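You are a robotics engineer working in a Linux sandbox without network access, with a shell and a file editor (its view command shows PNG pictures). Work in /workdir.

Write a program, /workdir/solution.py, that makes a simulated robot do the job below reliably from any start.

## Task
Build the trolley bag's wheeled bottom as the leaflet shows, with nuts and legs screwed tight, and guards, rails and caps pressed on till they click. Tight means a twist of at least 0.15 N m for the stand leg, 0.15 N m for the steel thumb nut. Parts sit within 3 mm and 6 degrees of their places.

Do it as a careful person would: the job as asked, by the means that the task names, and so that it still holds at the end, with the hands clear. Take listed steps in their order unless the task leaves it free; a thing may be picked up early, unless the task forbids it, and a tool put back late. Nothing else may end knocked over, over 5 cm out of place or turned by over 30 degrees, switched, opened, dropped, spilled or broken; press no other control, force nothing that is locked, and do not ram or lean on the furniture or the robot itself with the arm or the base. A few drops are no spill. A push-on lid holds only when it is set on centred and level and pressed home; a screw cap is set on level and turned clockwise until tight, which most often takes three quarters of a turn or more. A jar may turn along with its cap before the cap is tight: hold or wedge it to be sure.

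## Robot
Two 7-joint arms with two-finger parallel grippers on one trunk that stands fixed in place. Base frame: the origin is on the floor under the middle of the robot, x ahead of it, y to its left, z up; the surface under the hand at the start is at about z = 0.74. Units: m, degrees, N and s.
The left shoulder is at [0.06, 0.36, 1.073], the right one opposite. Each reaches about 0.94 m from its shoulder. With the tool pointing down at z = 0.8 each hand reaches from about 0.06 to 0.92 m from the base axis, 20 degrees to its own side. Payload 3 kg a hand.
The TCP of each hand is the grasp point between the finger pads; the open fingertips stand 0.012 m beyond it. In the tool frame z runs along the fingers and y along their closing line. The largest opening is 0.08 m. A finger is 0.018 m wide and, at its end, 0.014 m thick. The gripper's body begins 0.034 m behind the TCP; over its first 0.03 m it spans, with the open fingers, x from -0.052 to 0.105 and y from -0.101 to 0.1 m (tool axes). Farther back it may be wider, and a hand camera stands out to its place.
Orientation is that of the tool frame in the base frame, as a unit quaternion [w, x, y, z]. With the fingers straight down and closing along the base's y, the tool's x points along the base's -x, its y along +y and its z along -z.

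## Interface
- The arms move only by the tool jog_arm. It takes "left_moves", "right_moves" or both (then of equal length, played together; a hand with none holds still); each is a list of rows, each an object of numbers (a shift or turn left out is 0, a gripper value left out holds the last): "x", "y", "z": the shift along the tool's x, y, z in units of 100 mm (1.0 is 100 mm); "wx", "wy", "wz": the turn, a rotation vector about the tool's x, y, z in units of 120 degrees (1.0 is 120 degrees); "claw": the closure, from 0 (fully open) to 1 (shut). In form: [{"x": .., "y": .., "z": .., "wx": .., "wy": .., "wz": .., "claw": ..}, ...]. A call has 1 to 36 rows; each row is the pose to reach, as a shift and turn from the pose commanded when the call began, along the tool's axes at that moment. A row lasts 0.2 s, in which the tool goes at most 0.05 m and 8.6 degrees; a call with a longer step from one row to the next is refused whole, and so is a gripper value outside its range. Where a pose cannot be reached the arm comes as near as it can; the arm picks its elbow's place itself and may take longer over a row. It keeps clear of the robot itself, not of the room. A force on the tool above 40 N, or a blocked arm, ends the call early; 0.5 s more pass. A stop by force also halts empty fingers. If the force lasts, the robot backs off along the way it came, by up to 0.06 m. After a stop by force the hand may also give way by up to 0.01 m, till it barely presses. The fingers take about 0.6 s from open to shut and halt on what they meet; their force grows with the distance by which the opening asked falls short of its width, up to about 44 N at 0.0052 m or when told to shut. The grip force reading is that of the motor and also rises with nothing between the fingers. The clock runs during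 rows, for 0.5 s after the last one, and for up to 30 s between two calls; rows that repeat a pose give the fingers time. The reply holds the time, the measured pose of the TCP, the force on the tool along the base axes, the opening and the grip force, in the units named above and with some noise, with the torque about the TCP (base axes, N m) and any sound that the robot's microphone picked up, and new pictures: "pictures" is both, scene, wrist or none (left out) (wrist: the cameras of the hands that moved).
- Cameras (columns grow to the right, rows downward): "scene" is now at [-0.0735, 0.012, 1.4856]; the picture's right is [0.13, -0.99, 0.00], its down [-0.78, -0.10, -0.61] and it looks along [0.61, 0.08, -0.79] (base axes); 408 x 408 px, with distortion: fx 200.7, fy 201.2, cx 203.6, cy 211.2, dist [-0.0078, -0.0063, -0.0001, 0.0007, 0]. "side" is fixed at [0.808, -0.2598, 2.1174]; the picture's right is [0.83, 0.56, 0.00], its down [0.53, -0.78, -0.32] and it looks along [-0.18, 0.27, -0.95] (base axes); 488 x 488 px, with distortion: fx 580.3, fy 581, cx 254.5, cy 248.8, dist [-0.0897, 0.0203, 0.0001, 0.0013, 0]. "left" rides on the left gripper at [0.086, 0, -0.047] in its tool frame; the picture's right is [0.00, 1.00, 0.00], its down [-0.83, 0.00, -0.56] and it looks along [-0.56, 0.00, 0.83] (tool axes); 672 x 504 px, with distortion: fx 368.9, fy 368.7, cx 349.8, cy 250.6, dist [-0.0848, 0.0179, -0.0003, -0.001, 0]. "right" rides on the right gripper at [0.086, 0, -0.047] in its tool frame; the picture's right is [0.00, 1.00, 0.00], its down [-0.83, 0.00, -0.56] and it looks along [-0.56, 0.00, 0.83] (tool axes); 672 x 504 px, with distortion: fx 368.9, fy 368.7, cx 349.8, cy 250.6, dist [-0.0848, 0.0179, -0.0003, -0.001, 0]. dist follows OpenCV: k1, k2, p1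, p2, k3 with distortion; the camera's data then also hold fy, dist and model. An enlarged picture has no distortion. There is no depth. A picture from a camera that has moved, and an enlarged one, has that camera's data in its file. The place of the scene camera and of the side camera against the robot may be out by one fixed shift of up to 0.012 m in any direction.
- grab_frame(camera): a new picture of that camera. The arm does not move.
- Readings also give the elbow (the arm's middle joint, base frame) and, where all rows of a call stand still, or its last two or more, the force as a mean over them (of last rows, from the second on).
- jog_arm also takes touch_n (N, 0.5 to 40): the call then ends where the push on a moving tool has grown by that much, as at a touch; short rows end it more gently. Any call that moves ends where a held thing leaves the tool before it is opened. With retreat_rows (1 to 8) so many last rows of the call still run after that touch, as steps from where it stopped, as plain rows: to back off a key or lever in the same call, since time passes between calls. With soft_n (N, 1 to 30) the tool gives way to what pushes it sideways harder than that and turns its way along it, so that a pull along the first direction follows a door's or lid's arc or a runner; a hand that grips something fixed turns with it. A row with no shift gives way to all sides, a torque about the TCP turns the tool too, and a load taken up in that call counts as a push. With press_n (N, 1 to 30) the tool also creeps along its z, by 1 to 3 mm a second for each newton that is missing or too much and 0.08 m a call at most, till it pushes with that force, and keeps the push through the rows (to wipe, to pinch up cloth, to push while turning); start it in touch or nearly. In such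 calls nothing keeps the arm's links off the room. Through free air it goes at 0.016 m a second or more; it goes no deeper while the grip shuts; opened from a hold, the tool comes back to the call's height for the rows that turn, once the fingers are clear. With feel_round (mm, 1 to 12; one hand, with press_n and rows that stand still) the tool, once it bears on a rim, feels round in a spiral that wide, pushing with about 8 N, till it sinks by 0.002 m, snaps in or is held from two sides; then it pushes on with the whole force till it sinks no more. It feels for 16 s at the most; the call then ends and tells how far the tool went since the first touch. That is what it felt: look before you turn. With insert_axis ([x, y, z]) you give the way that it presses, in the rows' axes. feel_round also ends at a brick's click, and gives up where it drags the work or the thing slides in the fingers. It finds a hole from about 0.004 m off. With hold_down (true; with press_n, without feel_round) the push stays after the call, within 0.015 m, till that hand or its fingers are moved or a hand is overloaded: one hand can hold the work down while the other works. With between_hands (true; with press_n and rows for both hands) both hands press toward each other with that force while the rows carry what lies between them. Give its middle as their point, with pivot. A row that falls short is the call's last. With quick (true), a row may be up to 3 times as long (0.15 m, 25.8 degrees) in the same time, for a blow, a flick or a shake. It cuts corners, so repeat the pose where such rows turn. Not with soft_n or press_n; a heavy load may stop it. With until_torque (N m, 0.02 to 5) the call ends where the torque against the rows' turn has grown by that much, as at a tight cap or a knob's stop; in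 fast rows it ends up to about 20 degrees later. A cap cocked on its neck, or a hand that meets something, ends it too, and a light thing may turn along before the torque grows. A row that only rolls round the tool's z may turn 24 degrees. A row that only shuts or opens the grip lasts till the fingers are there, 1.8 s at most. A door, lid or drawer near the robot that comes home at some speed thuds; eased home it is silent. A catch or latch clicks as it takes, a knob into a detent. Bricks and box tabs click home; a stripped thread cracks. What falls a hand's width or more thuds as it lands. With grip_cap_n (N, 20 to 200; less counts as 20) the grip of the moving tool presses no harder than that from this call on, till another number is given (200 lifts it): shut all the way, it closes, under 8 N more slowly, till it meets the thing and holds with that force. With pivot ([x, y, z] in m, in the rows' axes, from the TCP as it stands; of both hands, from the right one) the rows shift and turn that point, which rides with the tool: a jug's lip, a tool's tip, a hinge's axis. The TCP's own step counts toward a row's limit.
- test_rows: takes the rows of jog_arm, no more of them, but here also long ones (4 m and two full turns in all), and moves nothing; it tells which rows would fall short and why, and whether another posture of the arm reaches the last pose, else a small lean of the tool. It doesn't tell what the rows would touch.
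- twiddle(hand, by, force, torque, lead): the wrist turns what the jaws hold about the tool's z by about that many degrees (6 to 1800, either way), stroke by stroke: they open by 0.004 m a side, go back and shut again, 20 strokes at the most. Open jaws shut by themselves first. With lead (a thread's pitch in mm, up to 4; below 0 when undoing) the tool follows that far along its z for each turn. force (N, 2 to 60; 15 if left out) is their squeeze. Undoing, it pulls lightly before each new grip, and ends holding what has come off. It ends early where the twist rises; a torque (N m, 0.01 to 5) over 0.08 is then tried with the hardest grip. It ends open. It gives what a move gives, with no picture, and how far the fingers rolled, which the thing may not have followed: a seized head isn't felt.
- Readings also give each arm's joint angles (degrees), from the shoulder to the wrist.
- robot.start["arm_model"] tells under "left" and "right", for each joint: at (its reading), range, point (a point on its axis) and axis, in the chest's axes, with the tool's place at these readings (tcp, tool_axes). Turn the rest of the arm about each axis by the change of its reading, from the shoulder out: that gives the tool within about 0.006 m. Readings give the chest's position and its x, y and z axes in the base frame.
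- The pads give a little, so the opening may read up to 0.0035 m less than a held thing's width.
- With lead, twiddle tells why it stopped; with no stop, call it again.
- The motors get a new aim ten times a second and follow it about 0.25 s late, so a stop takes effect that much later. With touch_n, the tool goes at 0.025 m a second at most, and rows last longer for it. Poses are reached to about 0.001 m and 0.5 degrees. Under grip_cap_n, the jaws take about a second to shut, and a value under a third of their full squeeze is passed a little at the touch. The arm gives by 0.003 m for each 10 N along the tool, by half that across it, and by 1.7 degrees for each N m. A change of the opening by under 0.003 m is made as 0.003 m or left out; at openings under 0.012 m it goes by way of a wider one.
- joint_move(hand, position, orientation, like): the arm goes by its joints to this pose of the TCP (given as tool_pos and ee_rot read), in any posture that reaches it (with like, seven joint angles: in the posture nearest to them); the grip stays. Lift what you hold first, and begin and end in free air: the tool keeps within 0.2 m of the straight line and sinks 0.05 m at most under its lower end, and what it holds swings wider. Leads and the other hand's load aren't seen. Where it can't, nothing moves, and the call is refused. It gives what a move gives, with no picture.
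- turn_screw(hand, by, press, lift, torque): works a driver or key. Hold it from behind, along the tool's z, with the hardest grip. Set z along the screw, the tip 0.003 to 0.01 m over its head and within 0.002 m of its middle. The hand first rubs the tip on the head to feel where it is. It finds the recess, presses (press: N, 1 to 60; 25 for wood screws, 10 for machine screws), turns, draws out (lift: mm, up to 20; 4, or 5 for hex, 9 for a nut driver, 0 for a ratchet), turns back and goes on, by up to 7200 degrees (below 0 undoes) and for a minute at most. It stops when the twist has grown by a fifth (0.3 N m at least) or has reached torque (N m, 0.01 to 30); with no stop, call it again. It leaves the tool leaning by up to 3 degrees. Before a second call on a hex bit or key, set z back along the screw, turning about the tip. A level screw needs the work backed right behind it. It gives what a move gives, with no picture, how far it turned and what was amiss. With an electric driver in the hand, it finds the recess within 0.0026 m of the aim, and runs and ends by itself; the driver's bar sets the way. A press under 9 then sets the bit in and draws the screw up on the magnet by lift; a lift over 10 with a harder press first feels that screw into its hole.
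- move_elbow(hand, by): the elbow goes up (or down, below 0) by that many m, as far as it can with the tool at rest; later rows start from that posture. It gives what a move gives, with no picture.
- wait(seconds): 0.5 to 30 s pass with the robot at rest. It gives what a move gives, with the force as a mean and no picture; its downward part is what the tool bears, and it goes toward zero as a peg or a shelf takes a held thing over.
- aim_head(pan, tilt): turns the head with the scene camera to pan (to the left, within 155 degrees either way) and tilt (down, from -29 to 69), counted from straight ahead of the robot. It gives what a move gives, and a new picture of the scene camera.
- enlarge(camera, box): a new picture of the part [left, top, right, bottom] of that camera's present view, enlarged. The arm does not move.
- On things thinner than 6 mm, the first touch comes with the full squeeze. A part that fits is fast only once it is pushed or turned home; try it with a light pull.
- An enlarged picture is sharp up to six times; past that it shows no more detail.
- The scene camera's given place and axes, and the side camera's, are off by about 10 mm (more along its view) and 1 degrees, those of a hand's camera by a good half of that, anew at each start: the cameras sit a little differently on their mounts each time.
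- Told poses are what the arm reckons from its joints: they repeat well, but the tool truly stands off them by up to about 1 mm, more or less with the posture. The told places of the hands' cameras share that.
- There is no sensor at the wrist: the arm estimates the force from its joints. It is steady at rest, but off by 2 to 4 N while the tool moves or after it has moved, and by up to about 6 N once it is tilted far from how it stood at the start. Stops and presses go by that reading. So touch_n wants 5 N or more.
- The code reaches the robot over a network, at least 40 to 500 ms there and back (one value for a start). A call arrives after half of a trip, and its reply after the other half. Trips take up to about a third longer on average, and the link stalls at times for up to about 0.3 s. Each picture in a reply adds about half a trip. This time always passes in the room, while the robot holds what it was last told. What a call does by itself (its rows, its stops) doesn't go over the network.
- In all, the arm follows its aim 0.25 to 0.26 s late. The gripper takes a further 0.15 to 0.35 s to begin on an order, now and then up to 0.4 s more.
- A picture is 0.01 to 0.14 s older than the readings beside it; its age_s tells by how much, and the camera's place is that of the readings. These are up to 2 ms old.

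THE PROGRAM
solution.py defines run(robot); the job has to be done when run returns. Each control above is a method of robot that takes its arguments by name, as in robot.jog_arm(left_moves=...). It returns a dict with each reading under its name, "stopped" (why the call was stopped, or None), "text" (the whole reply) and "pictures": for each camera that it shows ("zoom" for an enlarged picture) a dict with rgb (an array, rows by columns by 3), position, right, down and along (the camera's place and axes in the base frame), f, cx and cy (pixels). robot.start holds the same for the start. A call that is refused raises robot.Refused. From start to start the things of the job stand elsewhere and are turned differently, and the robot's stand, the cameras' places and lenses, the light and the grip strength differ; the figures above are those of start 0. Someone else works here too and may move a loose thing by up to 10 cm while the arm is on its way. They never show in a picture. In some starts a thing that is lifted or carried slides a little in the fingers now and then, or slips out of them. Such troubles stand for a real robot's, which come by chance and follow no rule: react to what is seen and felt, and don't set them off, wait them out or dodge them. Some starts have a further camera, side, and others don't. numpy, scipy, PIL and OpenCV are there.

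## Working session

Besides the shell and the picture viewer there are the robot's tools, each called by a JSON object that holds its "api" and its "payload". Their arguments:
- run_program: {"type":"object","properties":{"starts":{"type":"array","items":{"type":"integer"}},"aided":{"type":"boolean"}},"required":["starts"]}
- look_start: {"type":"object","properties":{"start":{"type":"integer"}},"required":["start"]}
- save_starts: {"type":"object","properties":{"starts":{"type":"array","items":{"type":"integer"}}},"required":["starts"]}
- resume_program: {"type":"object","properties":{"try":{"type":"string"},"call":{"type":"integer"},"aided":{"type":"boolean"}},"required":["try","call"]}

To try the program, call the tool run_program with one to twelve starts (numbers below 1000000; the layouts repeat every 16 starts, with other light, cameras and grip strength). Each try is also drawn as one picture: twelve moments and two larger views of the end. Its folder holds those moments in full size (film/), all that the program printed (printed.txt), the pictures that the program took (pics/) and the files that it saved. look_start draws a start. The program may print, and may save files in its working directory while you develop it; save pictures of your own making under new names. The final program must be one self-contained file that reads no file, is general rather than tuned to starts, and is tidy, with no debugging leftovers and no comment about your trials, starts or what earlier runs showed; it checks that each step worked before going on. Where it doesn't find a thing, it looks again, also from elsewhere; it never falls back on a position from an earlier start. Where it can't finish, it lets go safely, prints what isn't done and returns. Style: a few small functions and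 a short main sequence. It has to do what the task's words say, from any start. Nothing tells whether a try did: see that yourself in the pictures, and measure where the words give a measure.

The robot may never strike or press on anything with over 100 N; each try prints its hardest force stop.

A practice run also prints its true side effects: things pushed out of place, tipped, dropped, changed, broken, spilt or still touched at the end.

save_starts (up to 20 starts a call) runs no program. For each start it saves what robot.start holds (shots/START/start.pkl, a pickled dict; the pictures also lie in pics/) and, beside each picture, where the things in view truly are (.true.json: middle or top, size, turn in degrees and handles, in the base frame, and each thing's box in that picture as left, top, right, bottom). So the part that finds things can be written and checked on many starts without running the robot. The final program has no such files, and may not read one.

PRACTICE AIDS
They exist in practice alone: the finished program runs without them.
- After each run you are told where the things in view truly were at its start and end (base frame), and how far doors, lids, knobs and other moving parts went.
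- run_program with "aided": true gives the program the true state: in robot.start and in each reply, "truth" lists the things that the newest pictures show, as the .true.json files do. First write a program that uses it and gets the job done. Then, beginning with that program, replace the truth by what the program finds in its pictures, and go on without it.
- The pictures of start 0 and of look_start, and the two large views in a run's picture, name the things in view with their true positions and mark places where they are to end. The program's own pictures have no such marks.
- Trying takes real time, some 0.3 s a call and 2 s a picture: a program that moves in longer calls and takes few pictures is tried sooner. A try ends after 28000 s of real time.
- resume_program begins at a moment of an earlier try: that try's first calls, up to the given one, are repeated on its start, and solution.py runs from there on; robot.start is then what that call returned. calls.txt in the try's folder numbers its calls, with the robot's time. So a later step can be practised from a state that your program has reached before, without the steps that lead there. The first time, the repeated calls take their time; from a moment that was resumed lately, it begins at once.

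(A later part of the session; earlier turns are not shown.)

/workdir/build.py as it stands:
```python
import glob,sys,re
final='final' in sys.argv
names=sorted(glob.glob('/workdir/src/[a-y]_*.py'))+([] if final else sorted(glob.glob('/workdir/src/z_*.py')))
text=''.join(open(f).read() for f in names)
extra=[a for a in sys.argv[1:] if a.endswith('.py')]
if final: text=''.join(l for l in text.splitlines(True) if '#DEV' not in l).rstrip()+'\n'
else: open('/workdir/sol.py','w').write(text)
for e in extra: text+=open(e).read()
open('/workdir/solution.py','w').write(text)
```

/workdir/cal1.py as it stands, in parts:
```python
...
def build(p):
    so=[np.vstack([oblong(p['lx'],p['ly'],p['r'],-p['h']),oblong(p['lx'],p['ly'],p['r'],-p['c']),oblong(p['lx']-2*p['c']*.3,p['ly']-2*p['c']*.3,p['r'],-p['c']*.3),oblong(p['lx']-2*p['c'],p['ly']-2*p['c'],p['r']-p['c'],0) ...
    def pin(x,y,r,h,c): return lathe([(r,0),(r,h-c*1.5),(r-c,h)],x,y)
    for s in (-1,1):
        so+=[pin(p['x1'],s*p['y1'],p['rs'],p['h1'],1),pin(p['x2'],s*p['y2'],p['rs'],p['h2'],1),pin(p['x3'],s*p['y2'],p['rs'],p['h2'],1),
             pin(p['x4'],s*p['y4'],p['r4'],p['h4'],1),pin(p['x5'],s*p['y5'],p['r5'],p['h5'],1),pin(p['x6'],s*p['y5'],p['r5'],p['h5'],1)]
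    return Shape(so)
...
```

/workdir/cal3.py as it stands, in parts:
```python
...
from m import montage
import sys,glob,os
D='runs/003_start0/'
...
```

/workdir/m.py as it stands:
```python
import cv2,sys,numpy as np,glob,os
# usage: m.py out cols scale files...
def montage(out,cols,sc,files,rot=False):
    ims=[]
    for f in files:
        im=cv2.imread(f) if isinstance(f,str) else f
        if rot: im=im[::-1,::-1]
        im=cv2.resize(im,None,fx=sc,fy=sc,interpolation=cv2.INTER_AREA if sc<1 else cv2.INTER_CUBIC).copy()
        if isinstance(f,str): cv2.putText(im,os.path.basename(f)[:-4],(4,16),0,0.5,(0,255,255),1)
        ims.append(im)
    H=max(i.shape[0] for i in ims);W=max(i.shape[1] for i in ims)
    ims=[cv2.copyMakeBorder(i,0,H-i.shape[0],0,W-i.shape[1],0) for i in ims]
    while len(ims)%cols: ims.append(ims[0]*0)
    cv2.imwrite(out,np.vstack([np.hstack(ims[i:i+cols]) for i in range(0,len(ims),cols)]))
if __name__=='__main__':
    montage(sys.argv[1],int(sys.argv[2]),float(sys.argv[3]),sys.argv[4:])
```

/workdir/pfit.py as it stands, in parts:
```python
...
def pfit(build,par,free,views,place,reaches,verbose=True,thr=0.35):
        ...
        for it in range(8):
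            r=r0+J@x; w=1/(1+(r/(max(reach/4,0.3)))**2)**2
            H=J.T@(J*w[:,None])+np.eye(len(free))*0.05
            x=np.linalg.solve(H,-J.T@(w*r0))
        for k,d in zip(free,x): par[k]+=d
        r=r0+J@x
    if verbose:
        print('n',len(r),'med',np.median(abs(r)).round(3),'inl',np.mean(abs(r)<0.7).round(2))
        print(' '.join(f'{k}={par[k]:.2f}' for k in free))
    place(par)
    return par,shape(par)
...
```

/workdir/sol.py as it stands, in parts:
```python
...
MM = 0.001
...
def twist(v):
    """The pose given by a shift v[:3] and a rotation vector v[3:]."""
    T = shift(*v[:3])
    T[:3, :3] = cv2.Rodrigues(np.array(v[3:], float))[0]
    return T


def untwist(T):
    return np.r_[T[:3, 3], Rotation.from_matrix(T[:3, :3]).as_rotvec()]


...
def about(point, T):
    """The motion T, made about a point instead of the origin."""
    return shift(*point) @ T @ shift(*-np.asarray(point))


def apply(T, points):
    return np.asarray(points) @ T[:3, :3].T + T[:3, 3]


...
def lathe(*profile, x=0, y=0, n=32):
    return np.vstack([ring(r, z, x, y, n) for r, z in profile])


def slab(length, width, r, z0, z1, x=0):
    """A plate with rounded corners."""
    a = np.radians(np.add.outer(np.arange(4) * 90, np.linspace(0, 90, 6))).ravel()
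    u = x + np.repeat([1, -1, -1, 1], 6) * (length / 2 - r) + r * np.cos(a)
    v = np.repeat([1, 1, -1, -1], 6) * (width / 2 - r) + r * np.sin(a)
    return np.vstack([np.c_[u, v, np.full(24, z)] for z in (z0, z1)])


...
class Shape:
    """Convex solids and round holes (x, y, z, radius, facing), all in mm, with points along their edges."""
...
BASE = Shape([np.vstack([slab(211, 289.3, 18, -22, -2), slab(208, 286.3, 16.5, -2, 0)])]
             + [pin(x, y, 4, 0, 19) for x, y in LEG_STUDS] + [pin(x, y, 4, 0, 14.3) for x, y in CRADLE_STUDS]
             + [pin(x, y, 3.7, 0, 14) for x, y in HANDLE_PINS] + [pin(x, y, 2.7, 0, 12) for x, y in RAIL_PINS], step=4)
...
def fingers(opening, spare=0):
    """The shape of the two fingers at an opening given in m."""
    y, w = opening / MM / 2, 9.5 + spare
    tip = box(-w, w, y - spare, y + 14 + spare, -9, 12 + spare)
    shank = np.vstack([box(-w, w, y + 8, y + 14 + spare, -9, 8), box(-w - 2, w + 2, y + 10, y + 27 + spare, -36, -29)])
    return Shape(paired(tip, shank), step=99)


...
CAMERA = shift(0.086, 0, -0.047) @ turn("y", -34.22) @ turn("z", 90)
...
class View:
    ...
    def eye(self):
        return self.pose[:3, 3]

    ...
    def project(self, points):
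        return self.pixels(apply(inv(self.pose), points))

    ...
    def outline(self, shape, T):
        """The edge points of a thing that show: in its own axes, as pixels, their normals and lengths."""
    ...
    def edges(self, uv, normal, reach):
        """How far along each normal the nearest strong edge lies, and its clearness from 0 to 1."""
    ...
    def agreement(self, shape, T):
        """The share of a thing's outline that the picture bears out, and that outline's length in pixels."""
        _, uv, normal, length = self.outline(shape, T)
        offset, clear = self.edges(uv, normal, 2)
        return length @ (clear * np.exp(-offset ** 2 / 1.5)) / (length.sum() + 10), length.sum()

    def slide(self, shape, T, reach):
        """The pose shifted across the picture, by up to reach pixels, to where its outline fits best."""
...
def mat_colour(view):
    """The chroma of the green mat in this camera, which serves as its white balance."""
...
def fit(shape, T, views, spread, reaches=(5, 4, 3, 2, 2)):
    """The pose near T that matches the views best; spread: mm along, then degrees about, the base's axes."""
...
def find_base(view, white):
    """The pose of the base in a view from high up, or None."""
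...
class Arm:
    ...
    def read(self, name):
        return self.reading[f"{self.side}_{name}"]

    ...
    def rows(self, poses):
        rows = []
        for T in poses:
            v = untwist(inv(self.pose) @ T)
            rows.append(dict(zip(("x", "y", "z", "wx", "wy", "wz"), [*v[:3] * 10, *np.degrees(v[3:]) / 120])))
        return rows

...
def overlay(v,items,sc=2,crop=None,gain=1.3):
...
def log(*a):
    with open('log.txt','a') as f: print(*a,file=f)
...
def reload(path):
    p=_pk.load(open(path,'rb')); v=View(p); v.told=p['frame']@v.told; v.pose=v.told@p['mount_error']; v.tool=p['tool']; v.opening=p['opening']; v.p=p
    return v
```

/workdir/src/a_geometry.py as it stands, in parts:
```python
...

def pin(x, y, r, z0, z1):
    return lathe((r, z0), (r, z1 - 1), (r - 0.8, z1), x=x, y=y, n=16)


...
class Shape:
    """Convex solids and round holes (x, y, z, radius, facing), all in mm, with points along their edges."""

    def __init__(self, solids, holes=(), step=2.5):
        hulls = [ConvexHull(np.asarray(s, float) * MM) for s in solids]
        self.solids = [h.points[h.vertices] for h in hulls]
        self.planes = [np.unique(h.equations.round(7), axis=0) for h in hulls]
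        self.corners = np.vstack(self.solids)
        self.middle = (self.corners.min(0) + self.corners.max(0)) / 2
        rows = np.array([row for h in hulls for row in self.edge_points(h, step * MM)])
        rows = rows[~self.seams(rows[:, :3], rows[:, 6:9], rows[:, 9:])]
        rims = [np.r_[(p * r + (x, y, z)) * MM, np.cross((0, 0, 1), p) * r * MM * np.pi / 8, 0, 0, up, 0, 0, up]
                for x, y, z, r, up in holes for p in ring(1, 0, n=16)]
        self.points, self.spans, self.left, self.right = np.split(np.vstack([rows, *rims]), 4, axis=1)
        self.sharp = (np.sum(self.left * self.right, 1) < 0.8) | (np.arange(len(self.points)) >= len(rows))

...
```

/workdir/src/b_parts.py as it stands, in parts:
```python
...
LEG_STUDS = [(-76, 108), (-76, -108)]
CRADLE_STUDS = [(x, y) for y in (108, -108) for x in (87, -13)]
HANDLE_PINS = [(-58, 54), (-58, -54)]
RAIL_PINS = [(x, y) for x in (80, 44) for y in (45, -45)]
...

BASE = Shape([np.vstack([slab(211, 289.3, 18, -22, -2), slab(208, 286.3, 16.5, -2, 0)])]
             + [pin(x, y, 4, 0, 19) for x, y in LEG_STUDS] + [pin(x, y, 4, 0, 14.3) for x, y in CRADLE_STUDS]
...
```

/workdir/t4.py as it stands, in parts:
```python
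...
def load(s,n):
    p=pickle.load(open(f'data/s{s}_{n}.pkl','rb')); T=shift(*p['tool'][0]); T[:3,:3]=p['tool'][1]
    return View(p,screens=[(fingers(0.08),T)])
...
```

```bash
cd /workdir
cat > t7.py <<'E'
from sol import *
import glob,pickle
from scipy.optimize import least_squares
from m import montage
MARKS=np.array([(x,y,0) for x in(-80,80) for y in(-108,108)])*MM
def solve(views,poses,base):
    def res(x):
        return np.r_[np.concatenate([(apply(v.told@twist(x[:6])@T,MARKS)-apply(base@twist(x[6:]),MARKS)).ravel()/(2*MM*norm(T[:3,3])) for v,T in zip(views,poses)]),x[:3]/6e-3,x[3:6]/.01]
    r=least_squares(res,np.zeros(12),x_scale=1e-3,loss='soft_l1'); return twist(r.x[:6]),base@twist(r.x[6:])
out={}
for s in (0,4,6,8,9,13):
    vs=[reload(f) for f in sorted(glob.glob(f'runs/009_start{s}/p0*.pkl'))]
    for side in('left','right'):
        V=[v for v in vs if v.p['side']==side and v.p['tag'] in('high','cal')]
        if len(V)<3: continue
        for v in V: v.tool=v.told@inv(CAMERA); v.screens=[(fingers(0.08,4),v.tool)]
        base=find_base(V[0],mat_colour(V[0])); E=np.eye(4); poses=[]
        V=V[1:]
        for k,v in enumerate(V):
            v.pose=v.told@E
            T=fit(BASE,v.slide(BASE,base,30),[v],(10,10,10,2,2,2),(12,9,6,4,3,2,2)); poses.append(inv(v.pose)@T); v.ag=v.agreement(BASE,T)[0]
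            E,base=solve(V[:k+1],poses,base)
        print(s,side,'E',(untwist(E)[:3]*1e3).round(1),np.degrees(untwist(E)[3:]).round(2),'base',(base[:3,3]*1e3).round(1),np.degrees(untwist(base)[3:]).round(2),[round(v.ag,2) for v in V])
        print('    ',*[((apply(v.told@E@T,(0,0,0))-base[:3,3])*1e3).round(1) for v,T in zip(V,poses)])
        out[s,side]=(E,base)
pickle.dump(out,open('cal9.pkl','wb'))
print(np.mean([untwist(inv(CAMERA)@inv(v.p['tool'])@v.told) for v in V],0))
E
python3 t7.py
```

```text
0 right E [ 0.3 -2.9 -8.2] [-0.02 -0.29 -0.58] base [576.3 122.6 767. ] [ 0.2  -1.25  0.07] [0.63, 0.55, 0.67, 0.59, 0.55, 0.69, 0.61]
     [-0.4  0.4  0.5] [-0.   0.2  0.8] [ 0.1 -0.1  1.4] [ 0.1 -0.1 -0.5] [ 0.3 -0.2 -0.7] [-0.6 -0.3 -0.5] [-0.   0.5 -0.5]
4 left E [ 3.  -5.6 -2.3] [-0.85 -0.1   0.15] base [628.  -78.9 767.7] [ 0.01 -1.35 -0.13] [0.64, 0.59, 0.69, 0.59, 0.58, 0.67, 0.62]
     [-0.2 -0.4  0.4] [ 0.1 -0.   1.6] [0.1 0.  1.1] [-0.   0.  -0.5] [ 0.1  0.3 -0.8] [ 0.   0.3 -0.3] [-0.2 -0.3 -0.9]
4 right E [ -6.    1.2 -10.3] [-0.73 -0.15 -0.29] base [629.  -79.3 766.9] [ 0.22 -1.28  0.17] [0.58, 0.56, 0.69, 0.56, 0.53, 0.64, 0.56]
     [-0.3  0.3  1.3] [-0.3  0.2  1.6] [ 0.1 -0.2  1. ] [ 0.2  0.1 -0.6] [-0.  -0.1 -0.6] [-0.2 -0.2 -0.1] [ 0.1  0.  -0.8]
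6 left E [-8.5  0.6  5.1] [-0.76 -0.14  0.81] base [727.5 120.4 767.7] [ 0.15 -1.24 -0.32] [0.65, 0.59, 0.63, 0.6, 0.56, 0.62, 0.59]
     [ 0.1 -0.2  0.3] [ 0.1 -0.7  1.1] [-0.1  0.1  0.3] [-0.1  0.2 -0.7] [-0.  -0.2  0.6] [ 0.2  0.9 -0.1] [ 0.1 -0.  -1. ]
6 right E [-5.   1.7  3.7] [ 0.22 -0.94  0.39] base [727.3 121.4 768.1] [ 0.15 -1.24 -0.2 ] [0.64, 0.62, 0.57, 0.57, 0.61, 0.66, 0.56]
     [-0.2  0.2  0.5] [ 0.  -0.1  1.6] [ 0.3 -0.2  1.2] [-0.1  0.7 -1. ] [-0.1 -0.5 -0.6] [ 0.2 -0.2 -0.2] [-0.2  0.4 -0.4]
8 left E [  2.8  -4.  -10.5] [-0.23  0.77  0.92] base [627.8  69.2 769.1] [ 0.03 -1.52 -0.28] [0.58, 0.57, 0.72, 0.55, 0.59, 0.66, 0.61]
     [-0.1 -0.2  0.9] [-0.4 -0.   1.2] [0.  0.  0.5] [ 0.3  0.1 -1.1] [ 0.   0.1 -0.8] [-0.3  0.   0.1] [ 0.1 -0.1 -1.2]
8 right E [-2.5 -7.1  5.9] [0.39 1.07 0.36] base [627.   69.7 766.4] [ 0.34 -1.29 -0.06] [0.67, 0.64, 0.75, 0.62, 0.64, 0.7, 0.6]
     [-0.1  0.3  0.6] [0.3 0.2 1.8] [-0.1 -0.1  1. ] [ 0.1 -0.  -0.3] [-0.  -0.1 -0.4] [-0.1  0.  -0.2] [-0.1  0.2 -0.5]
9 right E [  5.4  -5.9 -11.4] [-0.65  0.21  0.26] base [476.7  70.5 766. ] [ 0.17 -1.4   0.34] [0.56, 0.57, 0.65, 0.59, 0.55, 0.67, 0.58]
     [-0.2  0.3  0.7] [0.2 0.2 1.4] [ 0.  -0.   1.5] [-0.1 -0.1 -0.2] [ 0.2 -0.3 -1. ] [-0.  -0.1 -0.2] [-0.1  0.3 -0.6]
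13 left E [-0.   0.2  0.3] [-0.75 -0.31 -0.06] base [627.3 -30.5 765.8] [-0.13 -1.33  0.17] [0.65, 0.59, 0.73, 0.6, 0.57, 0.65, 0.6]
     [-0.5 -0.8  0.1] [-0.8 -0.2  1.2] [0.2 0.2 0.7] [ 0.1 -0.2 -0.5] [ 0.1  0.1 -0.5] [-0.5  0.1 -0.4] [ 1.1  0.3 -0.6]
13 right E [-2.   0.5 16.7] [-0.05  0.08 -0.03] base [626.9 -28.2 766.6] [ 0.18 -1.31  0.36] [0.56, 0.6, 0.75, 0.6, 0.58, 0.65, 0.57]
     [-0.2  0.1  1. ] [-0.2  0.1  1.5] [ 0.1 -0.1  0.8] [ 0.3  0.  -0.6] [-0.  -0.  -0.3] [-0.1 -0.2 -0.2] [-0.   0.3 -0.6]
[ 0.00110628 -0.00020762  0.0006057  -0.00057173 -0.00002403 -0.00037761]
```

```bash
cd /workdir && cat > t8.py <<'E'
from sol import *
import glob,pickle
from m import montage
cal=pickle.load(open('cal9.pkl','rb'))
vs=[reload(f) for f in sorted(glob.glob(f'runs/009_start13/p0*.pkl'))]
for v in vs[::2]: print(v.p['side'],((inv(v.tool)@v.told)[:3,3]*1e3).round(2),np.degrees(untwist(inv(CAMERA)@inv(v.tool)@v.told)[3:]).round(2))
print(pickle.load(open('shots/13/start.pkl','rb'))['text'][-900:])
V=[v for v in vs if v.p['side']=='right' and v.p['tag']=='cal']; E,base=cal[13,'right']; ims=[]
for v in V[3:5]:
    v.pose=v.told@E; v.screens=[(fingers(0.08,4),v.tool)]
    T=fit(BASE,base,[v],(10,10,10,2,2,2)); print(np.degrees(untwist(T)[3:]).round(2)); ims.append(overlay(v,[(BASE,T)],2)[:760])
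montage('v/a.png',1,1,ims)
E
python3 t8.py
```

```text
left [ 85.64  -0.29 -48.22] [-0.02  0.07 -0.05]
left [ 85.46  -0.19 -48.32] [ 0.01  0.02 -0.01]
left [ 85.46  -0.77 -48.42] [ 0.01  0.04 -0.03]
left [ 86.39  -0.15 -48.05] [-0.1  -0.03 -0.02]
left [ 86.25  -0.58 -48.05] [0.02 0.13 0.13]
right [ 86.31   1.27 -46.06] [-0.1   0.01 -0.01]
right [ 84.    0.9 -47. ] [-0.05 -0.05 -0.03]
right [ 85.86   1.89 -46.25] [0.01 0.08 0.05]
right [ 87.45   0.06 -46.45] [ 0.02  0.03 -0.05]
right [ 86.34   1.82 -45.98] [-0.05 -0.01 -0.05]
time_s: 0.0
left_tool_pos: [0.495, 0.2985, 1.094]
left_ee_rot: [-0.001, 0.0, 1.0, -0.002]
left_contact_force: [0.0, 0.0, 0.0]
left_wrist_torque: [0.0, 0.0, 0.0]
left_grip_width: 0.0799
left_grip_force: 0.1
left_joint angles: [3.1, -19.8, 4.5, 136.2, 2.0, 63.6, 6.4]
left_elbow: [0.0301, 0.3549, 1.3982]
right_tool_pos: [0.5348, -0.1725, 1.0903]
right_ee_rot: [0.0, 0.0, 1.0, 0.0]
right_contact_force: [0.0, 0.0, 0.0]
right_wrist_torque: [0.0, 0.0, 0.0]
right_grip_width: 0.0799
right_grip_force: 0.1
right_joint angles: [15.2, -7.2, 6.1, 124.0, 0.9, 63.2, 20.9]
right_elbow: [0.0981, -0.3412, 1.397]
chest position: [0.0002, 0.0001, 1.073]
chest axes: [[1.0, 0.0, 0.0], [0.0, 1.0, 0.0], [0.0, 0.0, 1.0]]
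head pan, tilt: [4.7, 55.7]
[ 0.44 -1.14  0.48]
[ 0.18 -1.27  0.35]
```

View /workdir/v/a.png

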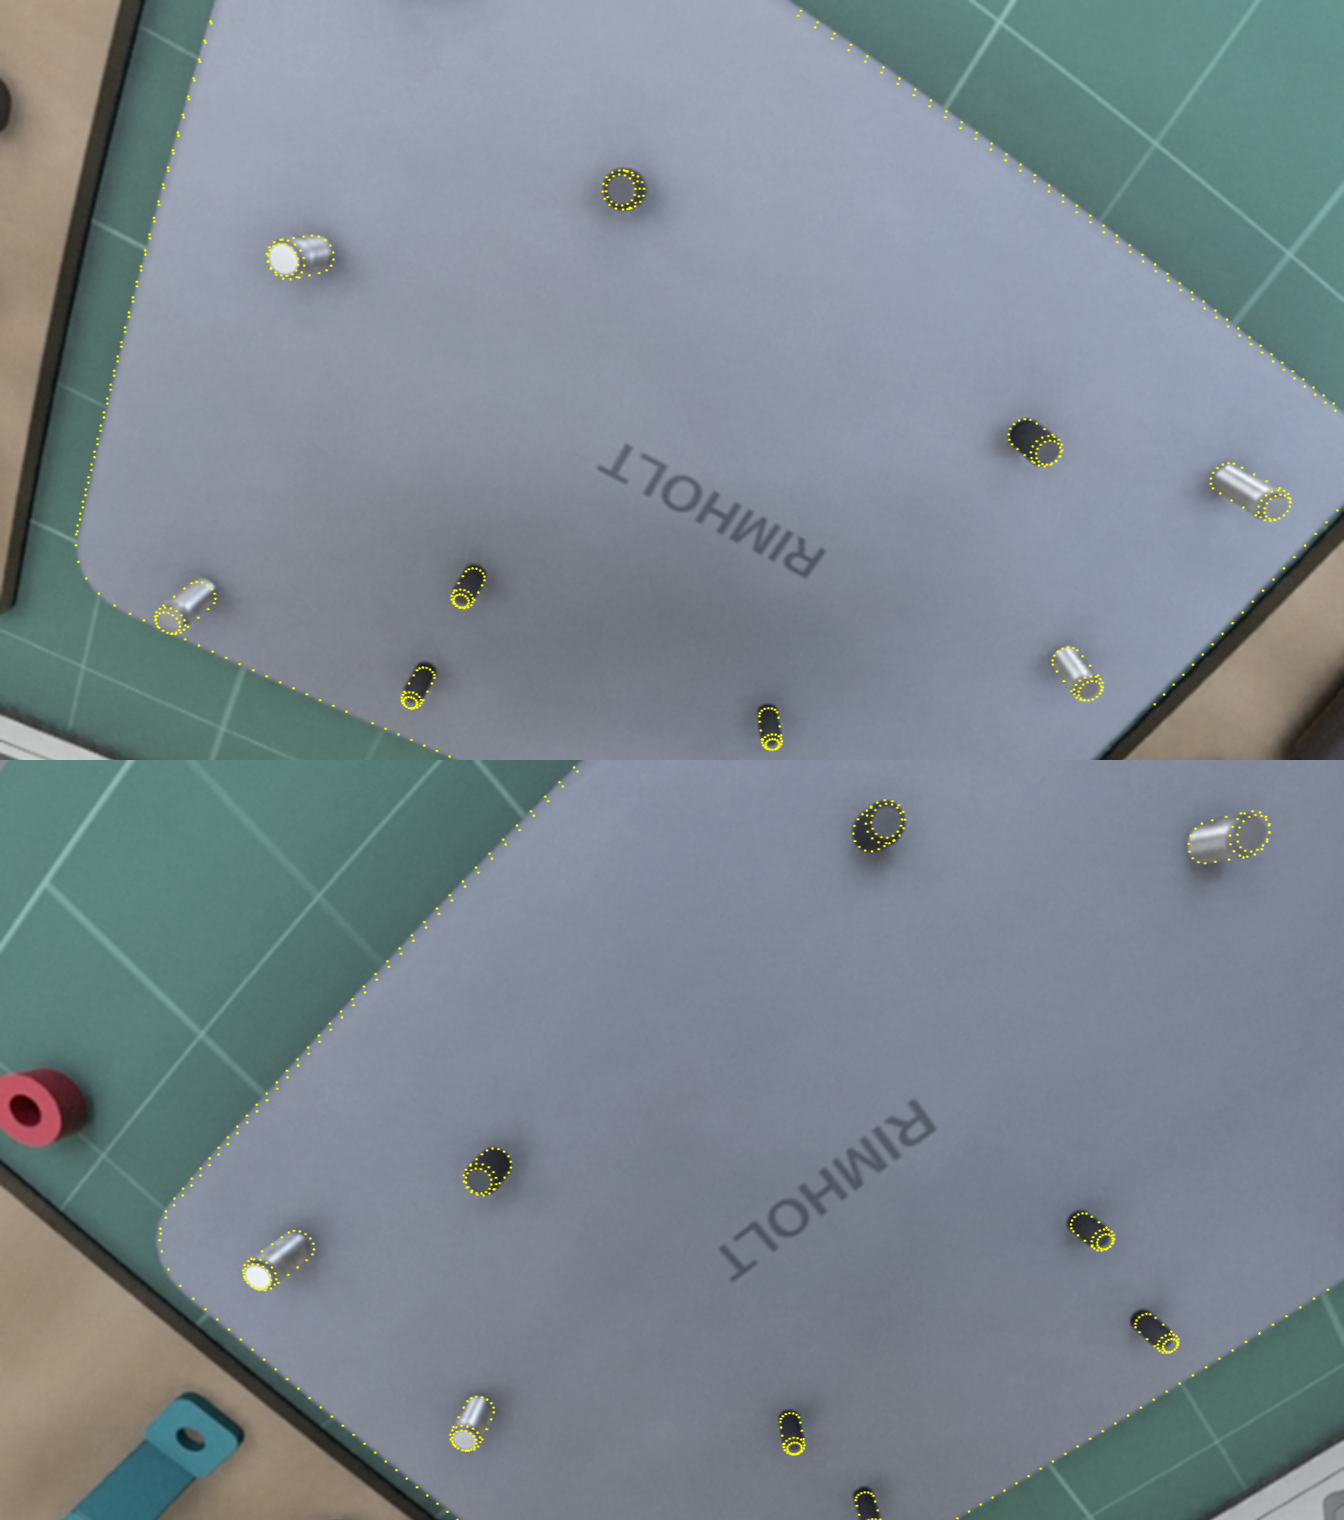

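```bash
cd /workdir && cat > pf.py <<'E'
from sol import *
from scipy.optimize import least_squares
def surface_misses(shape0,shape1,pts):
    pass
def param_fit(build,par,free,items,reaches,step=0.2,prior=2.0):
    """items: list of [view,T]; T refitted freely in each round (eliminated)."""
    par=dict(par)
    for reach in reaches:
        sh=build(par); alts=[build({**par,k:par[k]+step}) for k in free]
        A=np.eye(len(free))/prior**2; b=np.zeros(len(free)); tot=0; cnt=0
        from scipy.spatial import cKDTree
        D=[]
        for al in alts:
            f=lambda s:np.c_[s.points,(s.left+s.right)*2e-3,np.abs(s.spans/norm(s.spans,axis=1)[:,None])*2e-3]
            j=cKDTree(f(al)).query(f(sh))[1]; d=al.points[j]-sh.points
            u=sh.spans/norm(sh.spans,axis=1)[:,None]; d-=np.sum(d*u,1)[:,None]*u
            d[norm(d,axis=1)>step*MM*2.5]=0; D.append(d/step)
        tree=cKDTree(sh.points)
        for it in items:
            views,T,spread=it
            T=it[1]=fit(sh,T,views,spread,(reach,reach)); rows=[]
            for v in views:
                P,uv,n,L=v.outline(sh,T)
                if not len(P): continue
                off,c=v.edges(uv,n,reach); i=tree.query(P)[1]
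                J=[np.sum((v.project(apply(T,P+d[i]*0.1))-uv)*n,1)*10 for d in D]
                mid=apply(T,sh.middle); sp=np.r_[np.array(spread[:3])*MM,np.radians(spread[3:])]
                K=[np.sum((v.project(apply(about(mid,twist(e*1e-3))@T,P))-uv)*n,1)*1e3 for e in np.diag(sp)]
                w=c*np.minimum(L,5)/5/(1+(off/(reach/3))**2)
                rows.append(np.c_[np.array(J).T,np.array(K).T,off]*np.sqrt(w)[:,None]); tot+=w@off**2; cnt+=w.sum()
            if not rows: continue
            M=np.vstack(rows); J,K,o=M[:,:len(free)],M[:,len(free):-1],M[:,-1]
            Ki=np.linalg.inv(K.T@K+np.eye(6)*0.1)
            A+=J.T@J-J.T@K@Ki@K.T@J; b+=J.T@o-J.T@K@Ki@K.T@o
        d=np.linalg.solve(A,b)
        for k,x in zip(free,d): par[k]+=float(np.clip(x,-1,1))
        print('rms %.2f'%np.sqrt(tot/cnt),' '.join(f'{k}={par[k]:.2f}' for k in free))
    return par
E
cat > t9.py <<'E'
from pf import *
import glob,pickle
cal=pickle.load(open('cal9.pkl','rb'))
def build(p):
    def pn(x,y,r,h): return lathe((r,0),(r,h-p['c']),(r-p['c'],h),x=x,y=y,n=16)
    return Shape([np.vstack([slab(p['lx'],p['ly'],p['r'],-p['h'],-p['e'],x=p['x0']),slab(p['lx']-2*p['e2'],p['ly']-2*p['e2'],p['r']-p['e2'],-p['e'],0,x=p['x0'])])]
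      +[pn(p['xl'],k*108,p['rs'],p['hl']) for k in(1,-1)]+[pn(x,k*108,p['rs'],p['hc']) for k in(1,-1) for x in(-13,87)]
      +[pn(p['xh'],k*p['yh'],p['rh'],p['hh']) for k in(1,-1)]+[pn(p[x],k*p['yr'],p['rr'],p['hr']) for k in(1,-1) for x in('x1','x2')],step=4)
par=dict(lx=210,ly=290,r=18,h=22,e=2,e2=1.5,x0=0,c=.8,xl=-76,rs=4,hl=19,hc=14.3,xh=-58,yh=54,rh=3.7,hh=14,x1=44,x2=80,yr=45,rr=2.7,hr=12)
items=[]
for (s,side),(E,base) in list(cal.items())[::2]:
    for f in sorted(glob.glob(f'runs/009_start{s}/p0*.pkl')):
        v=reload(f)
        if v.p['side']==side and v.p['tag']=='cal':
            v.pose=v.told@E; v.screens=[(fingers(0.08,4),v.tool)]; items.append([[v],base,(10,10,10,3,3,3)])
par=param_fit(build,par,list(par),items,(4,4,3,3,2,2,2))
print(np.median([np.degrees(untwist(T)[3:]) for _,T,_ in items],0))
E
time python3 t9.py
```

```text
rms 0.97 lx=211.00 ly=289.00 r=17.64 h=22.51 e=1.07 e2=0.51 x0=0.56 c=0.60 xl=-76.13 rs=3.62 hl=18.86 hc=14.67 xh=-58.07 yh=54.01 rh=3.67 hh=13.96 x1=43.81 x2=80.22 yr=45.02 rr=2.51 hr=12.73
rms 0.72 lx=212.00 ly=288.42 r=17.63 h=22.62 e=0.90 e2=0.30 x0=1.09 c=0.44 xl=-76.15 rs=3.39 hl=18.93 hc=14.78 xh=-58.10 yh=54.03 rh=3.65 hh=13.99 x1=43.85 x2=80.22 yr=45.02 rr=2.47 hr=12.98
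rms 0.53 lx=212.99 ly=288.38 r=17.75 h=22.33 e=1.28 e2=0.32 x0=1.33 c=0.35 xl=-76.14 rs=3.30 hl=19.06 hc=14.87 xh=-58.10 yh=54.03 rh=3.63 hh=14.01 x1=43.98 x2=80.21 yr=45.02 rr=2.49 hr=12.78
rms 0.47 lx=213.37 ly=288.44 r=17.74 h=22.09 e=1.80 e2=0.37 x0=1.37 c=0.29 xl=-76.11 rs=3.25 hl=19.18 hc=14.88 xh=-58.08 yh=54.05 rh=3.64 hh=13.93 x1=44.09 x2=80.21 yr=45.03 rr=2.55 hr=12.34
rms 0.38 lx=213.52 ly=288.49 r=17.77 h=21.93 e=2.16 e2=0.39 x0=1.39 c=0.26 xl=-76.08 rs=3.22 hl=19.32 hc=14.96 xh=-58.04 yh=54.06 rh=3.67 hh=13.80 x1=44.16 x2=80.24 yr=45.04 rr=2.62 hr=11.96
rms 0.37 lx=213.60 ly=288.56 r=17.80 h=21.87 e=2.50 e2=0.40 x0=1.38 c=0.20 xl=-76.05 rs=3.19 hl=19.42 hc=15.00 xh=-58.02 yh=54.07 rh=3.70 hh=13.62 x1=44.19 x2=80.22 yr=45.05 rr=2.68 hr=11.67
rms 0.36 lx=213.69 ly=288.68 r=17.82 h=21.78 e=3.22 e2=0.43 x0=1.38 c=0.14 xl=-76.03 rs=3.15 hl=19.47 hc=15.04 xh=-57.99 yh=54.07 rh=3.74 hh=13.39 x1=44.21 x2=80.22 yr=45.05 rr=2.73 hr=11.44
[ 0.17175781 -0.05555296  0.06222528]
real	0m13.336s
user	0m13.400s
sys	0m0.132s
```

```bash
cd /workdir && ls runs/003_start0/*.png | xargs -n1 basename | tr '\n' ' '; cat > t10.py <<'E'
from sol import *
import glob,pickle
from m import montage
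cal=pickle.load(open('cal9.pkl','rb')); ims=[]
for s,side in((13,'right'),(8,'right'),(4,'left')):
  E,base=cal[s,side]
  V=[v for v in map(reload,sorted(glob.glob(f'runs/009_start{s}/p0*.pkl'))) if v.p['side']==side and v.p['tag']=='cal']
  v=V[3 if s!=4 else 6]; v.pose=v.told@E
  for P in [(-76,108,9),(-76,-108,9),(-13,108,7),(-13,-108,7),(-58,54,7),(-58,-54,7),(44,45,6),(-100,-139,0),(-100,139,0)]:
    u=v.project(apply(base,np.array([P])*MM))[0].round().astype(int)
    if 25<u[0]<647 and 25<u[1]<479: ims.append(cv2.resize(v.rgb[u[1]-24:u[1]+24,u[0]-24:u[0]+24,::-1],None,fx=4.5,fy=4.5,interpolation=cv2.INTER_CUBIC))
montage('v/a.png',6,1,ims)
E
python3 t10.py
```

```text
Lb0.png Lb1.png Lb2.png Lb3.png Lb4.png Lb5.png Lp0.png Lp0_z0.png Lp0_z1.png Lp0_z2.png Lp1.png Lp1_z0.png Lp1_z1.png Lp1_z2.png Lp2.png Lp2_z0.png Lp2_z1.png Lp2_z2.png Lp3.png Lp3_z0.png Lp3_z1.png Lp3_z2.png Lp4.png Lp4_z0.png Lp4_z1.png Lp4_z2.png Lp5.png Lp5_z0.png Rb0.png Rb1.png Rb1_z0.png Rb1_z1.png Rb2.png Rb3.png Rb4.png Rb5.png Rp0.png Rp0_z0.png Rp0_z1.png Rp0_z2.png Rp1.png Rp1_z0.png Rp1_z1.png Rp2.png Rp2_z0.png Rp2_z1.png Rp2_z2.png Rp2_z3.png Rp2_z4.png Rp3.png Rp3_z0.png Rp3_z1.png Rp3_z2.png film.png 
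```

View /workdir/v/a.png

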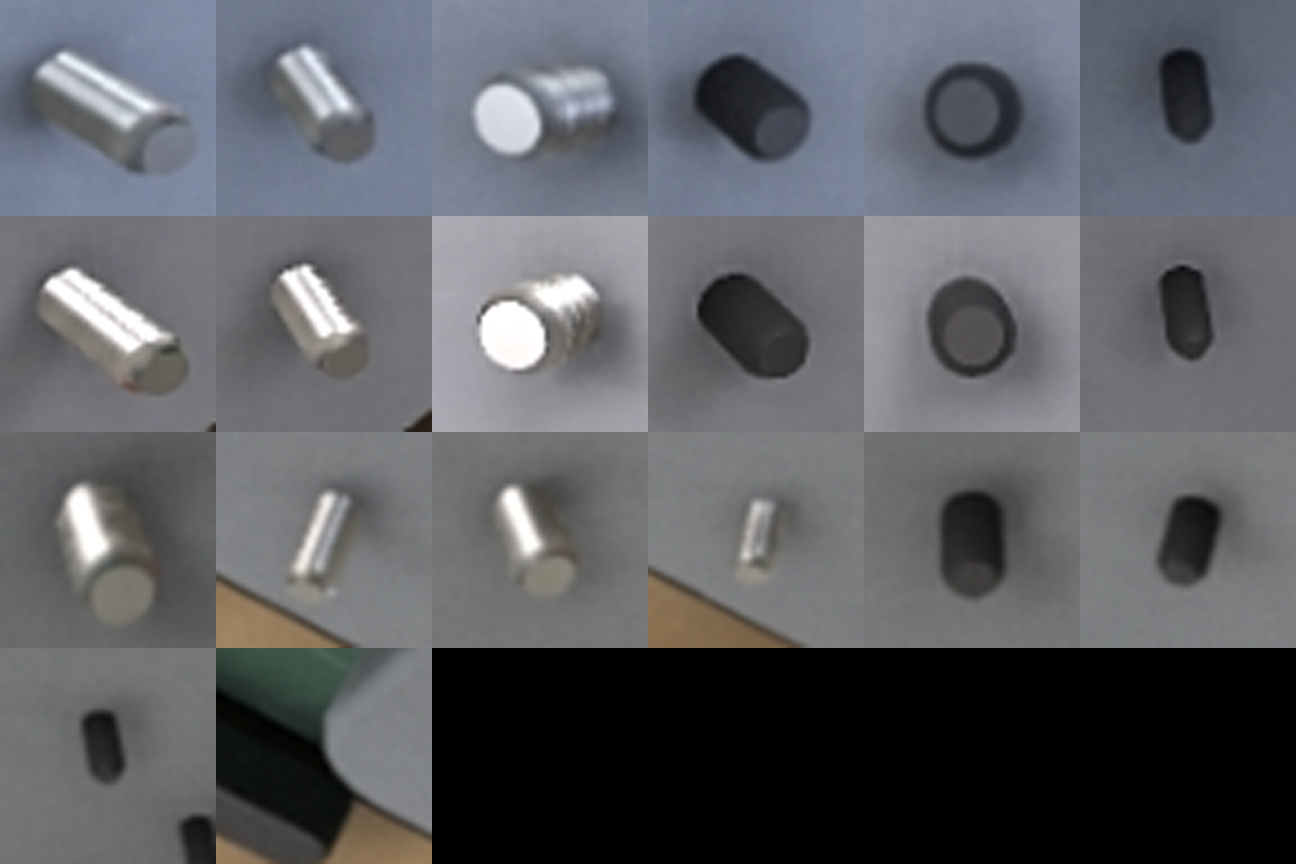

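```bash
cd /workdir && python3 - <<'E'
s=open('src/a_geometry.py').read()
s=s.replace('''    """Convex solids and round holes (x, y, z, radius, facing), all in mm, with points along their edges."""

    def __init__(self, solids, holes=(), step=2.5):
        hulls = [ConvexHull(np.asarray(s, float) * MM) for s in solids]''','''    """Convex solids and circles (x, y, z, radius, facing), all in mm, with points along their edges.

    Shiny solids take up room, but their outline is not relied on.
    """

    def __init__(self, solids, circles=(), shiny=(), step=2.5):
        hulls = [ConvexHull(np.asarray(s, float) * MM) for s in [*solids, *shiny]]''').replace("for h in hulls for row in","for h in hulls[:len(solids)] for row in").replace("up in holes for","up in circles for")
s=s.replace('''def pin(x, y, r, z0, z1):
    return lathe((r, z0), (r, z1 - 1), (r - 0.8, z1), x=x, y=y, n=16)''','''def pin(x, y, r, z0, z1):
    return lathe((r, z0), (r, z1 - 2), (r - 1.1, z1), x=x, y=y, n=16)''')
open('src/a_geometry.py','w').write(s)
E
python3 build.py; cat > t9.py <<'E'
from pf import *
import glob,pickle
cal=pickle.load(open('cal9.pkl','rb'))
def build(p):
    def pn(x,y,r,h): return lathe((r,0),(r,h-p['cz']),(r-p['c'],h),x=x,y=y,n=16)
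    st=[(p['xl'],k*108,p['hl']) for k in(1,-1)]+[(x,k*108,p['hc']) for k in(1,-1) for x in(-13,87)]
    return Shape([slab(p['lx'],p['ly'],p['r'],-p['h'],-p['e'],x=p['x0'])]
      +[pn(p['xh'],k*p['yh'],p['rh'],p['hh']) for k in(1,-1)]+[pn(p[x],k*p['yr'],p['rr'],p['hr']) for k in(1,-1) for x in('x1','x2')],
      [(x,y,h,p['rs'],1) for x,y,h in st],[pin(x,y,4,0,h-.2) for x,y,h in st],step=4)
par=dict(lx=213.5,ly=288.5,r=18,h=22,e=1,x0=1.4,c=1.1,cz=2,xl=-76,rs=3.1,hl=19.5,hc=15,xh=-58,yh=54,rh=3.7,hh=14,x1=44,x2=80,yr=45,rr=2.7,hr=12.5)
items=[]
for (s,side),(E,base) in list(cal.items()):
    for f in sorted(glob.glob(f'runs/009_start{s}/p0*.pkl')):
        v=reload(f)
        if v.p['side']==side and v.p['tag']=='cal':
            v.pose=v.told@E; v.screens=[(fingers(0.08,4),v.tool)]; items.append([[v],base,(10,10,10,3,3,3)])
par=param_fit(build,par,list(par),items,(5,4,3,3,2,2,2))
print(np.median([np.degrees(untwist(T)[3:]) for _,T,_ in items],0))
sh=build(par)
from m import montage
ims=[overlay(items[k][0][0],[(sh,items[k][1])],2)[:760] for k in(66,69)]; montage('v/a.png',1,1,ims)
E
time python3 t9.py | tail -3
```

```text
rms 0.26 lx=213.60 ly=288.55 r=17.35 h=25.07 e=1.78 x0=1.70 c=1.02 cz=1.87 xl=-76.02 rs=3.01 hl=18.15 hc=13.90 xh=-58.01 yh=54.01 rh=3.88 hh=13.17 x1=44.12 x2=80.12 yr=45.04 rr=2.89 hr=11.52
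rms 0.26 lx=213.60 ly=288.56 r=17.36 h=25.09 e=1.78 x0=1.70 c=1.05 cz=1.87 xl=-76.02 rs=3.01 hl=18.15 hc=13.92 xh=-58.02 yh=54.01 rh=3.88 hh=13.15 x1=44.11 x2=80.12 yr=45.04 rr=2.89 hr=11.54
[ 0.11044363 -0.03291212 -0.01611791]
real	0m15.599s
user	0m15.429s
sys	0m0.375s
```

```bash
cd /workdir && python3 - <<'E'
s=open('t9.py').read()
s=s.replace("slab(p['lx'],p['ly'],p['r'],-p['h'],-p['e'],x=p['x0'])","np.vstack([slab(p['lx']-2*i,p['ly']-2*i,p['r']-i,-p['h']+(p['b']*i/p['e']),-d,x=p['x0']) for i,d in((0,p['e']),(.134*p['e'],.5*p['e']),(.5*p['e'],.134*p['e']),(p['e'],0))])")
s=s.replace("par=dict(lx=213.5,ly=288.5,r=18,h=22,e=1,x0=1.4,c=1.1,cz=2,xl=-76,rs=3.1,hl=19.5,hc=15,xh=-58,yh=54,rh=3.7,hh=14,x1=44,x2=80,yr=45,rr=2.7,hr=12.5)","par=dict(lx=214.5,ly=289.5,r=18,h=25,b=0.01,e=3,x0=1.7,c=1.05,cz=1.9,xl=-76,rs=3.0,hl=18.1,hc=14,xh=-58,yh=54,rh=3.9,hh=13.1,x1=44,x2=80,yr=45,rr=2.9,hr=11.5)")
s=s.replace("list(par),items","[k for k in par if k!='b'],items")
open('t9.py','w').write(s)
E
python3 t9.py | tail -3
```

```text
rms 0.24 lx=214.49 ly=289.51 r=17.82 h=24.44 e=3.92 x0=1.83 c=0.95 cz=1.93 xl=-76.01 rs=3.01 hl=17.85 hc=13.80 xh=-58.02 yh=54.02 rh=3.90 hh=12.97 x1=44.09 x2=80.09 yr=45.03 rr=2.90 hr=11.39
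rms 0.23 lx=214.49 ly=289.51 r=17.82 h=24.45 e=3.92 x0=1.82 c=1.00 cz=1.94 xl=-76.02 rs=3.00 hl=17.86 hc=13.81 xh=-58.02 yh=54.02 rh=3.90 hh=12.95 x1=44.08 x2=80.08 yr=45.03 rr=2.90 hr=11.44
[ 0.09191064  0.02185225 -0.02086469]
```

```bash
cd /workdir && python3 - <<'E'
s=open('src/b_parts.py').read()
i=s.index('BASE = Shape'); j=s.index('HORN =')
s=s[:i]+'''STUDS = [(x, y, 17.9) for x, y in LEG_STUDS] + [(x, y, 13.9) for x, y in CRADLE_STUDS]
BASE = Shape([np.vstack([slab(214.5 - 2 * d, 289.5 - 2 * d, 17.8 - d, -24.5, -z, x=1.8)
                         for d, z in ((0, 3.9), (0.52, 1.95), (1.95, 0.52), (3.9, 0))])]
             + [pin(x, y, 3.9, 0, 13) for x, y in HANDLE_PINS] + [pin(x, y, 2.9, 0, 11.5) for x, y in RAIL_PINS],
             [(x, y, z, 3, 1) for x, y, z in STUDS], [pin(x, y, 4, 0, z - 0.1) for x, y, z in STUDS], step=4)

'''+s[j:]
open('src/b_parts.py','w').write(s)
s=open('src/a_geometry.py').read()
s=s.replace("(r - 1.1, z1)","(r - 1, z1)"); open('src/a_geometry.py','w').write(s)
s=open('t7.py').read()
s=s.replace("for v in V: v.tool=v.told@inv(CAMERA); v.screens=[(fingers(0.08,4),v.tool)]","for v in V:\n            v.screens=[(fingers(0.08,4),v.tool)]\n            if sys.argv[1]=='tool': v.told=v.pose=v.tool@CAMERA").replace("import glob,","import sys,glob,")
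s=s.replace("        out[s,side]","        RES.append([(apply(v.told@E@T,(0,0,0))-base[:3,3])*1e3 for v,T in zip(V,poses)])\n        out[s,side]").replace("out={}","out={};RES=[]").replace("        print('    ',*","        if 0: print('    ',*").replace(",[round(v.ag,2) for v in V]","")
s=s[:s.rindex('print(np.mean')]+"print(np.sqrt(np.mean(np.square(RES),(0,1))))\n"
open('t7.py','w').write(s)
E
python3 build.py; python3 t7.py cam; python3 t7.py tool
```

```text
0 right E [ 1.2 -2.1 -9.8] [ 0.07 -0.54 -0.41] base [576.2 122.3 767.7] [ 0.11  0.09 -0.22]
4 left E [ 2.2 -4.5 -3.9] [-0.73  0.11  0.06] base [628.  -78.9 768.3] [0.06 0.   0.03]
4 right E [ -5.3   1.8 -11.6] [-0.67 -0.33 -0.17] base [628.9 -79.4 767.4] [ 0.09  0.05 -0.04]
6 left E [-8.6  1.7  3.7] [-0.59 -0.08  0.49] base [727.5 120.7 768.4] [0.02 0.07 0.01]
6 right E [-5.7  1.1  3.9] [ 0.37 -0.69 -0.02] base [727.  121.5 766.3] [ 0.06 -0.1   0.26]
8 left E [  2.2  -3.  -11.6] [-0.07  0.92  0.72] base [627.9  69.2 769.1] [ 0.01  0.01 -0.08]
8 right E [-1.8 -6.2  4.5] [0.49 0.9  0.13] base [626.8  69.7 767.1] [ 0.05 -0.04  0.02]
9 right E [  6.7  -4.9 -13.3] [-0.55 -0.14  0.53] base [476.8  70.1 766.9] [ 0.02 -0.02 -0.09]
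13 left E [-1.   1.  -1.2] [-0.66 -0.06 -0.27] base [627.3 -30.4 766.2] [-0.12  0.07  0.46]
13 right E [-1.3  1.4 15.6] [ 0.08 -0.18  0.32] base [627.1 -28.5 767. ] [ 0.04 -0.01 -0.11]
[0.60232474 0.18197615 0.62449114]
0 right E [ 1.  -1.9 -9.9] [ 0.04 -0.44 -0.57] base [577.4 120.9 768.6] [ 0.06  0.09 -0.01]
4 left E [ 2.2 -4.2 -4. ] [-0.73  0.11  0.12] base [628.2 -79.4 767.6] [ 0.02 -0.01 -0.01]
4 right E [ -5.    2.  -11.4] [-0.68 -0.4  -0.11] base [627.6 -79.5 767.7] [ 0.    0.04 -0.05]
6 left E [-9.   2.2  3.1] [-0.6   0.07  0.29] base [727.7 121.1 768.2] [0.02 0.07 0.23]
6 right E [-5.2  0.8  4. ] [ 0.38 -0.78  0.16] base [727.9 120.8 766.4] [ 0.09 -0.08  0.03]
8 left E [  2.2  -2.8 -11.7] [-0.09  1.    0.6 ] base [627.6  69.4 768.3] [-0.06 -0.02  0.02]
8 right E [-1.9 -5.2  3.6] [ 0.5   0.99 -0.02] base [628.   70.3 768.8] [-0.05  0.01  0.16]
9 right E [  6.9  -4.7 -13.6] [-0.59 -0.27  0.68] base [478.   69.7 767.8] [-0.06  0.07 -0.27]
13 left E [-1.   2.1 -2.3] [-0.61 -0.07 -0.32] base [627.4 -30.2 766.4] [-0.15  0.14  0.45]
13 right E [-1.1  1.8 14.9] [ 0.07 -0.24  0.37] base [628.2 -30.  768.5] [-0.    0.01 -0.19]
[0.61361664 0.34553112 1.43652475]
```

```bash
cd /workdir && sed -i 's/if 0: print/if 1: print/' t7.py && python3 t7.py cam | grep -v " E "
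```

```text
     [-0.1  0.1 -0.1] [ 0.  -0.  -0.3] [-0.  0.  0.] [ 0.  -0.1  0.1] [0.2 0.1 0.1] [-0.5 -0.2 -0.3] [0.1 0.1 0. ]
     [-0.  0.  0.] [ 0.2  0.  -0.2] [ 0.1 -0.   0. ] [-0.2 -0.1  0.2] [0.  0.1 0.1] [ 0.1  0.1 -0. ] [-0.2 -0.2 -0.4]
     [ 0.  -0.  -0.3] [-0.1 -0.1 -0.2] [0.  0.  0.2] [-0.   0.   0.1] [-0.   0.1 -0. ] [ 0.   0.  -0.1] [ 0.1 -0.2  0.1]
     [ 0.1 -0.  -0.1] [ 0.1 -0.1 -0.1] [-0.  -0.  -0.1] [-0.1  0.1  0.2] [ 0.  -0.   0.1] [ 0.1  0.1 -0.1] [ 0.  -0.1 -0.3]
     [ 2.2 -1.  -4.9] [-0.4 -0.2  0.1] [ 0.2 -0.1  0.2] [-0.2  0.4 -0.2] [-0.1 -0.2  0. ] [0.  0.2 0.2] [-0.1  0.3  0.1]
     [ 0.  -0.1 -0.1] [-0.2  0.2 -0.3] [-0.  -0.1 -0.1] [ 0.1 -0.   0.1] [ 0.  -0.1  0.1] [-0.2 -0.1  0.2] [ 0.2  0.2 -0.1]
     [ 0.2  0.1 -0.1] [ 0.4 -0.  -0.1] [-0.3 -0.  -0. ] [ 0.1 -0.   0.1] [-0.1  0.   0. ] [ 0.   0.2 -0.1] [ 0.  -0.1  0.1]
     [ 0.  -0.  -0.3] [ 0.4  0.1 -0.2] [-0.   0.1 -0. ] [-0.3 -0.   0.2] [-0.1 -0.   0.1] [ 4.   0.1 -0.9] [-0.1 -0.2 -0. ]
     [-0.4 -0.2 -0.3] [-0.4 -0.1 -0.5] [ 0.1  0.1 -0.1] [-0.1 -0.2  0.1] [ 0.1 -0.   0.3] [-0.4 -0.1 -0.1] [1.2 0.5 0.1]
     [ 0.1 -0.2 -0.4] [ 0.1 -0.  -0.3] [-0.   0.1  0.1] [-0.1  0.   0.2] [-0.1  0.   0.2] [ 1.2  0.  -0.7] [-0.1 -0.1 -0. ]
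[0.60232474 0.18197615 0.62449114]
```

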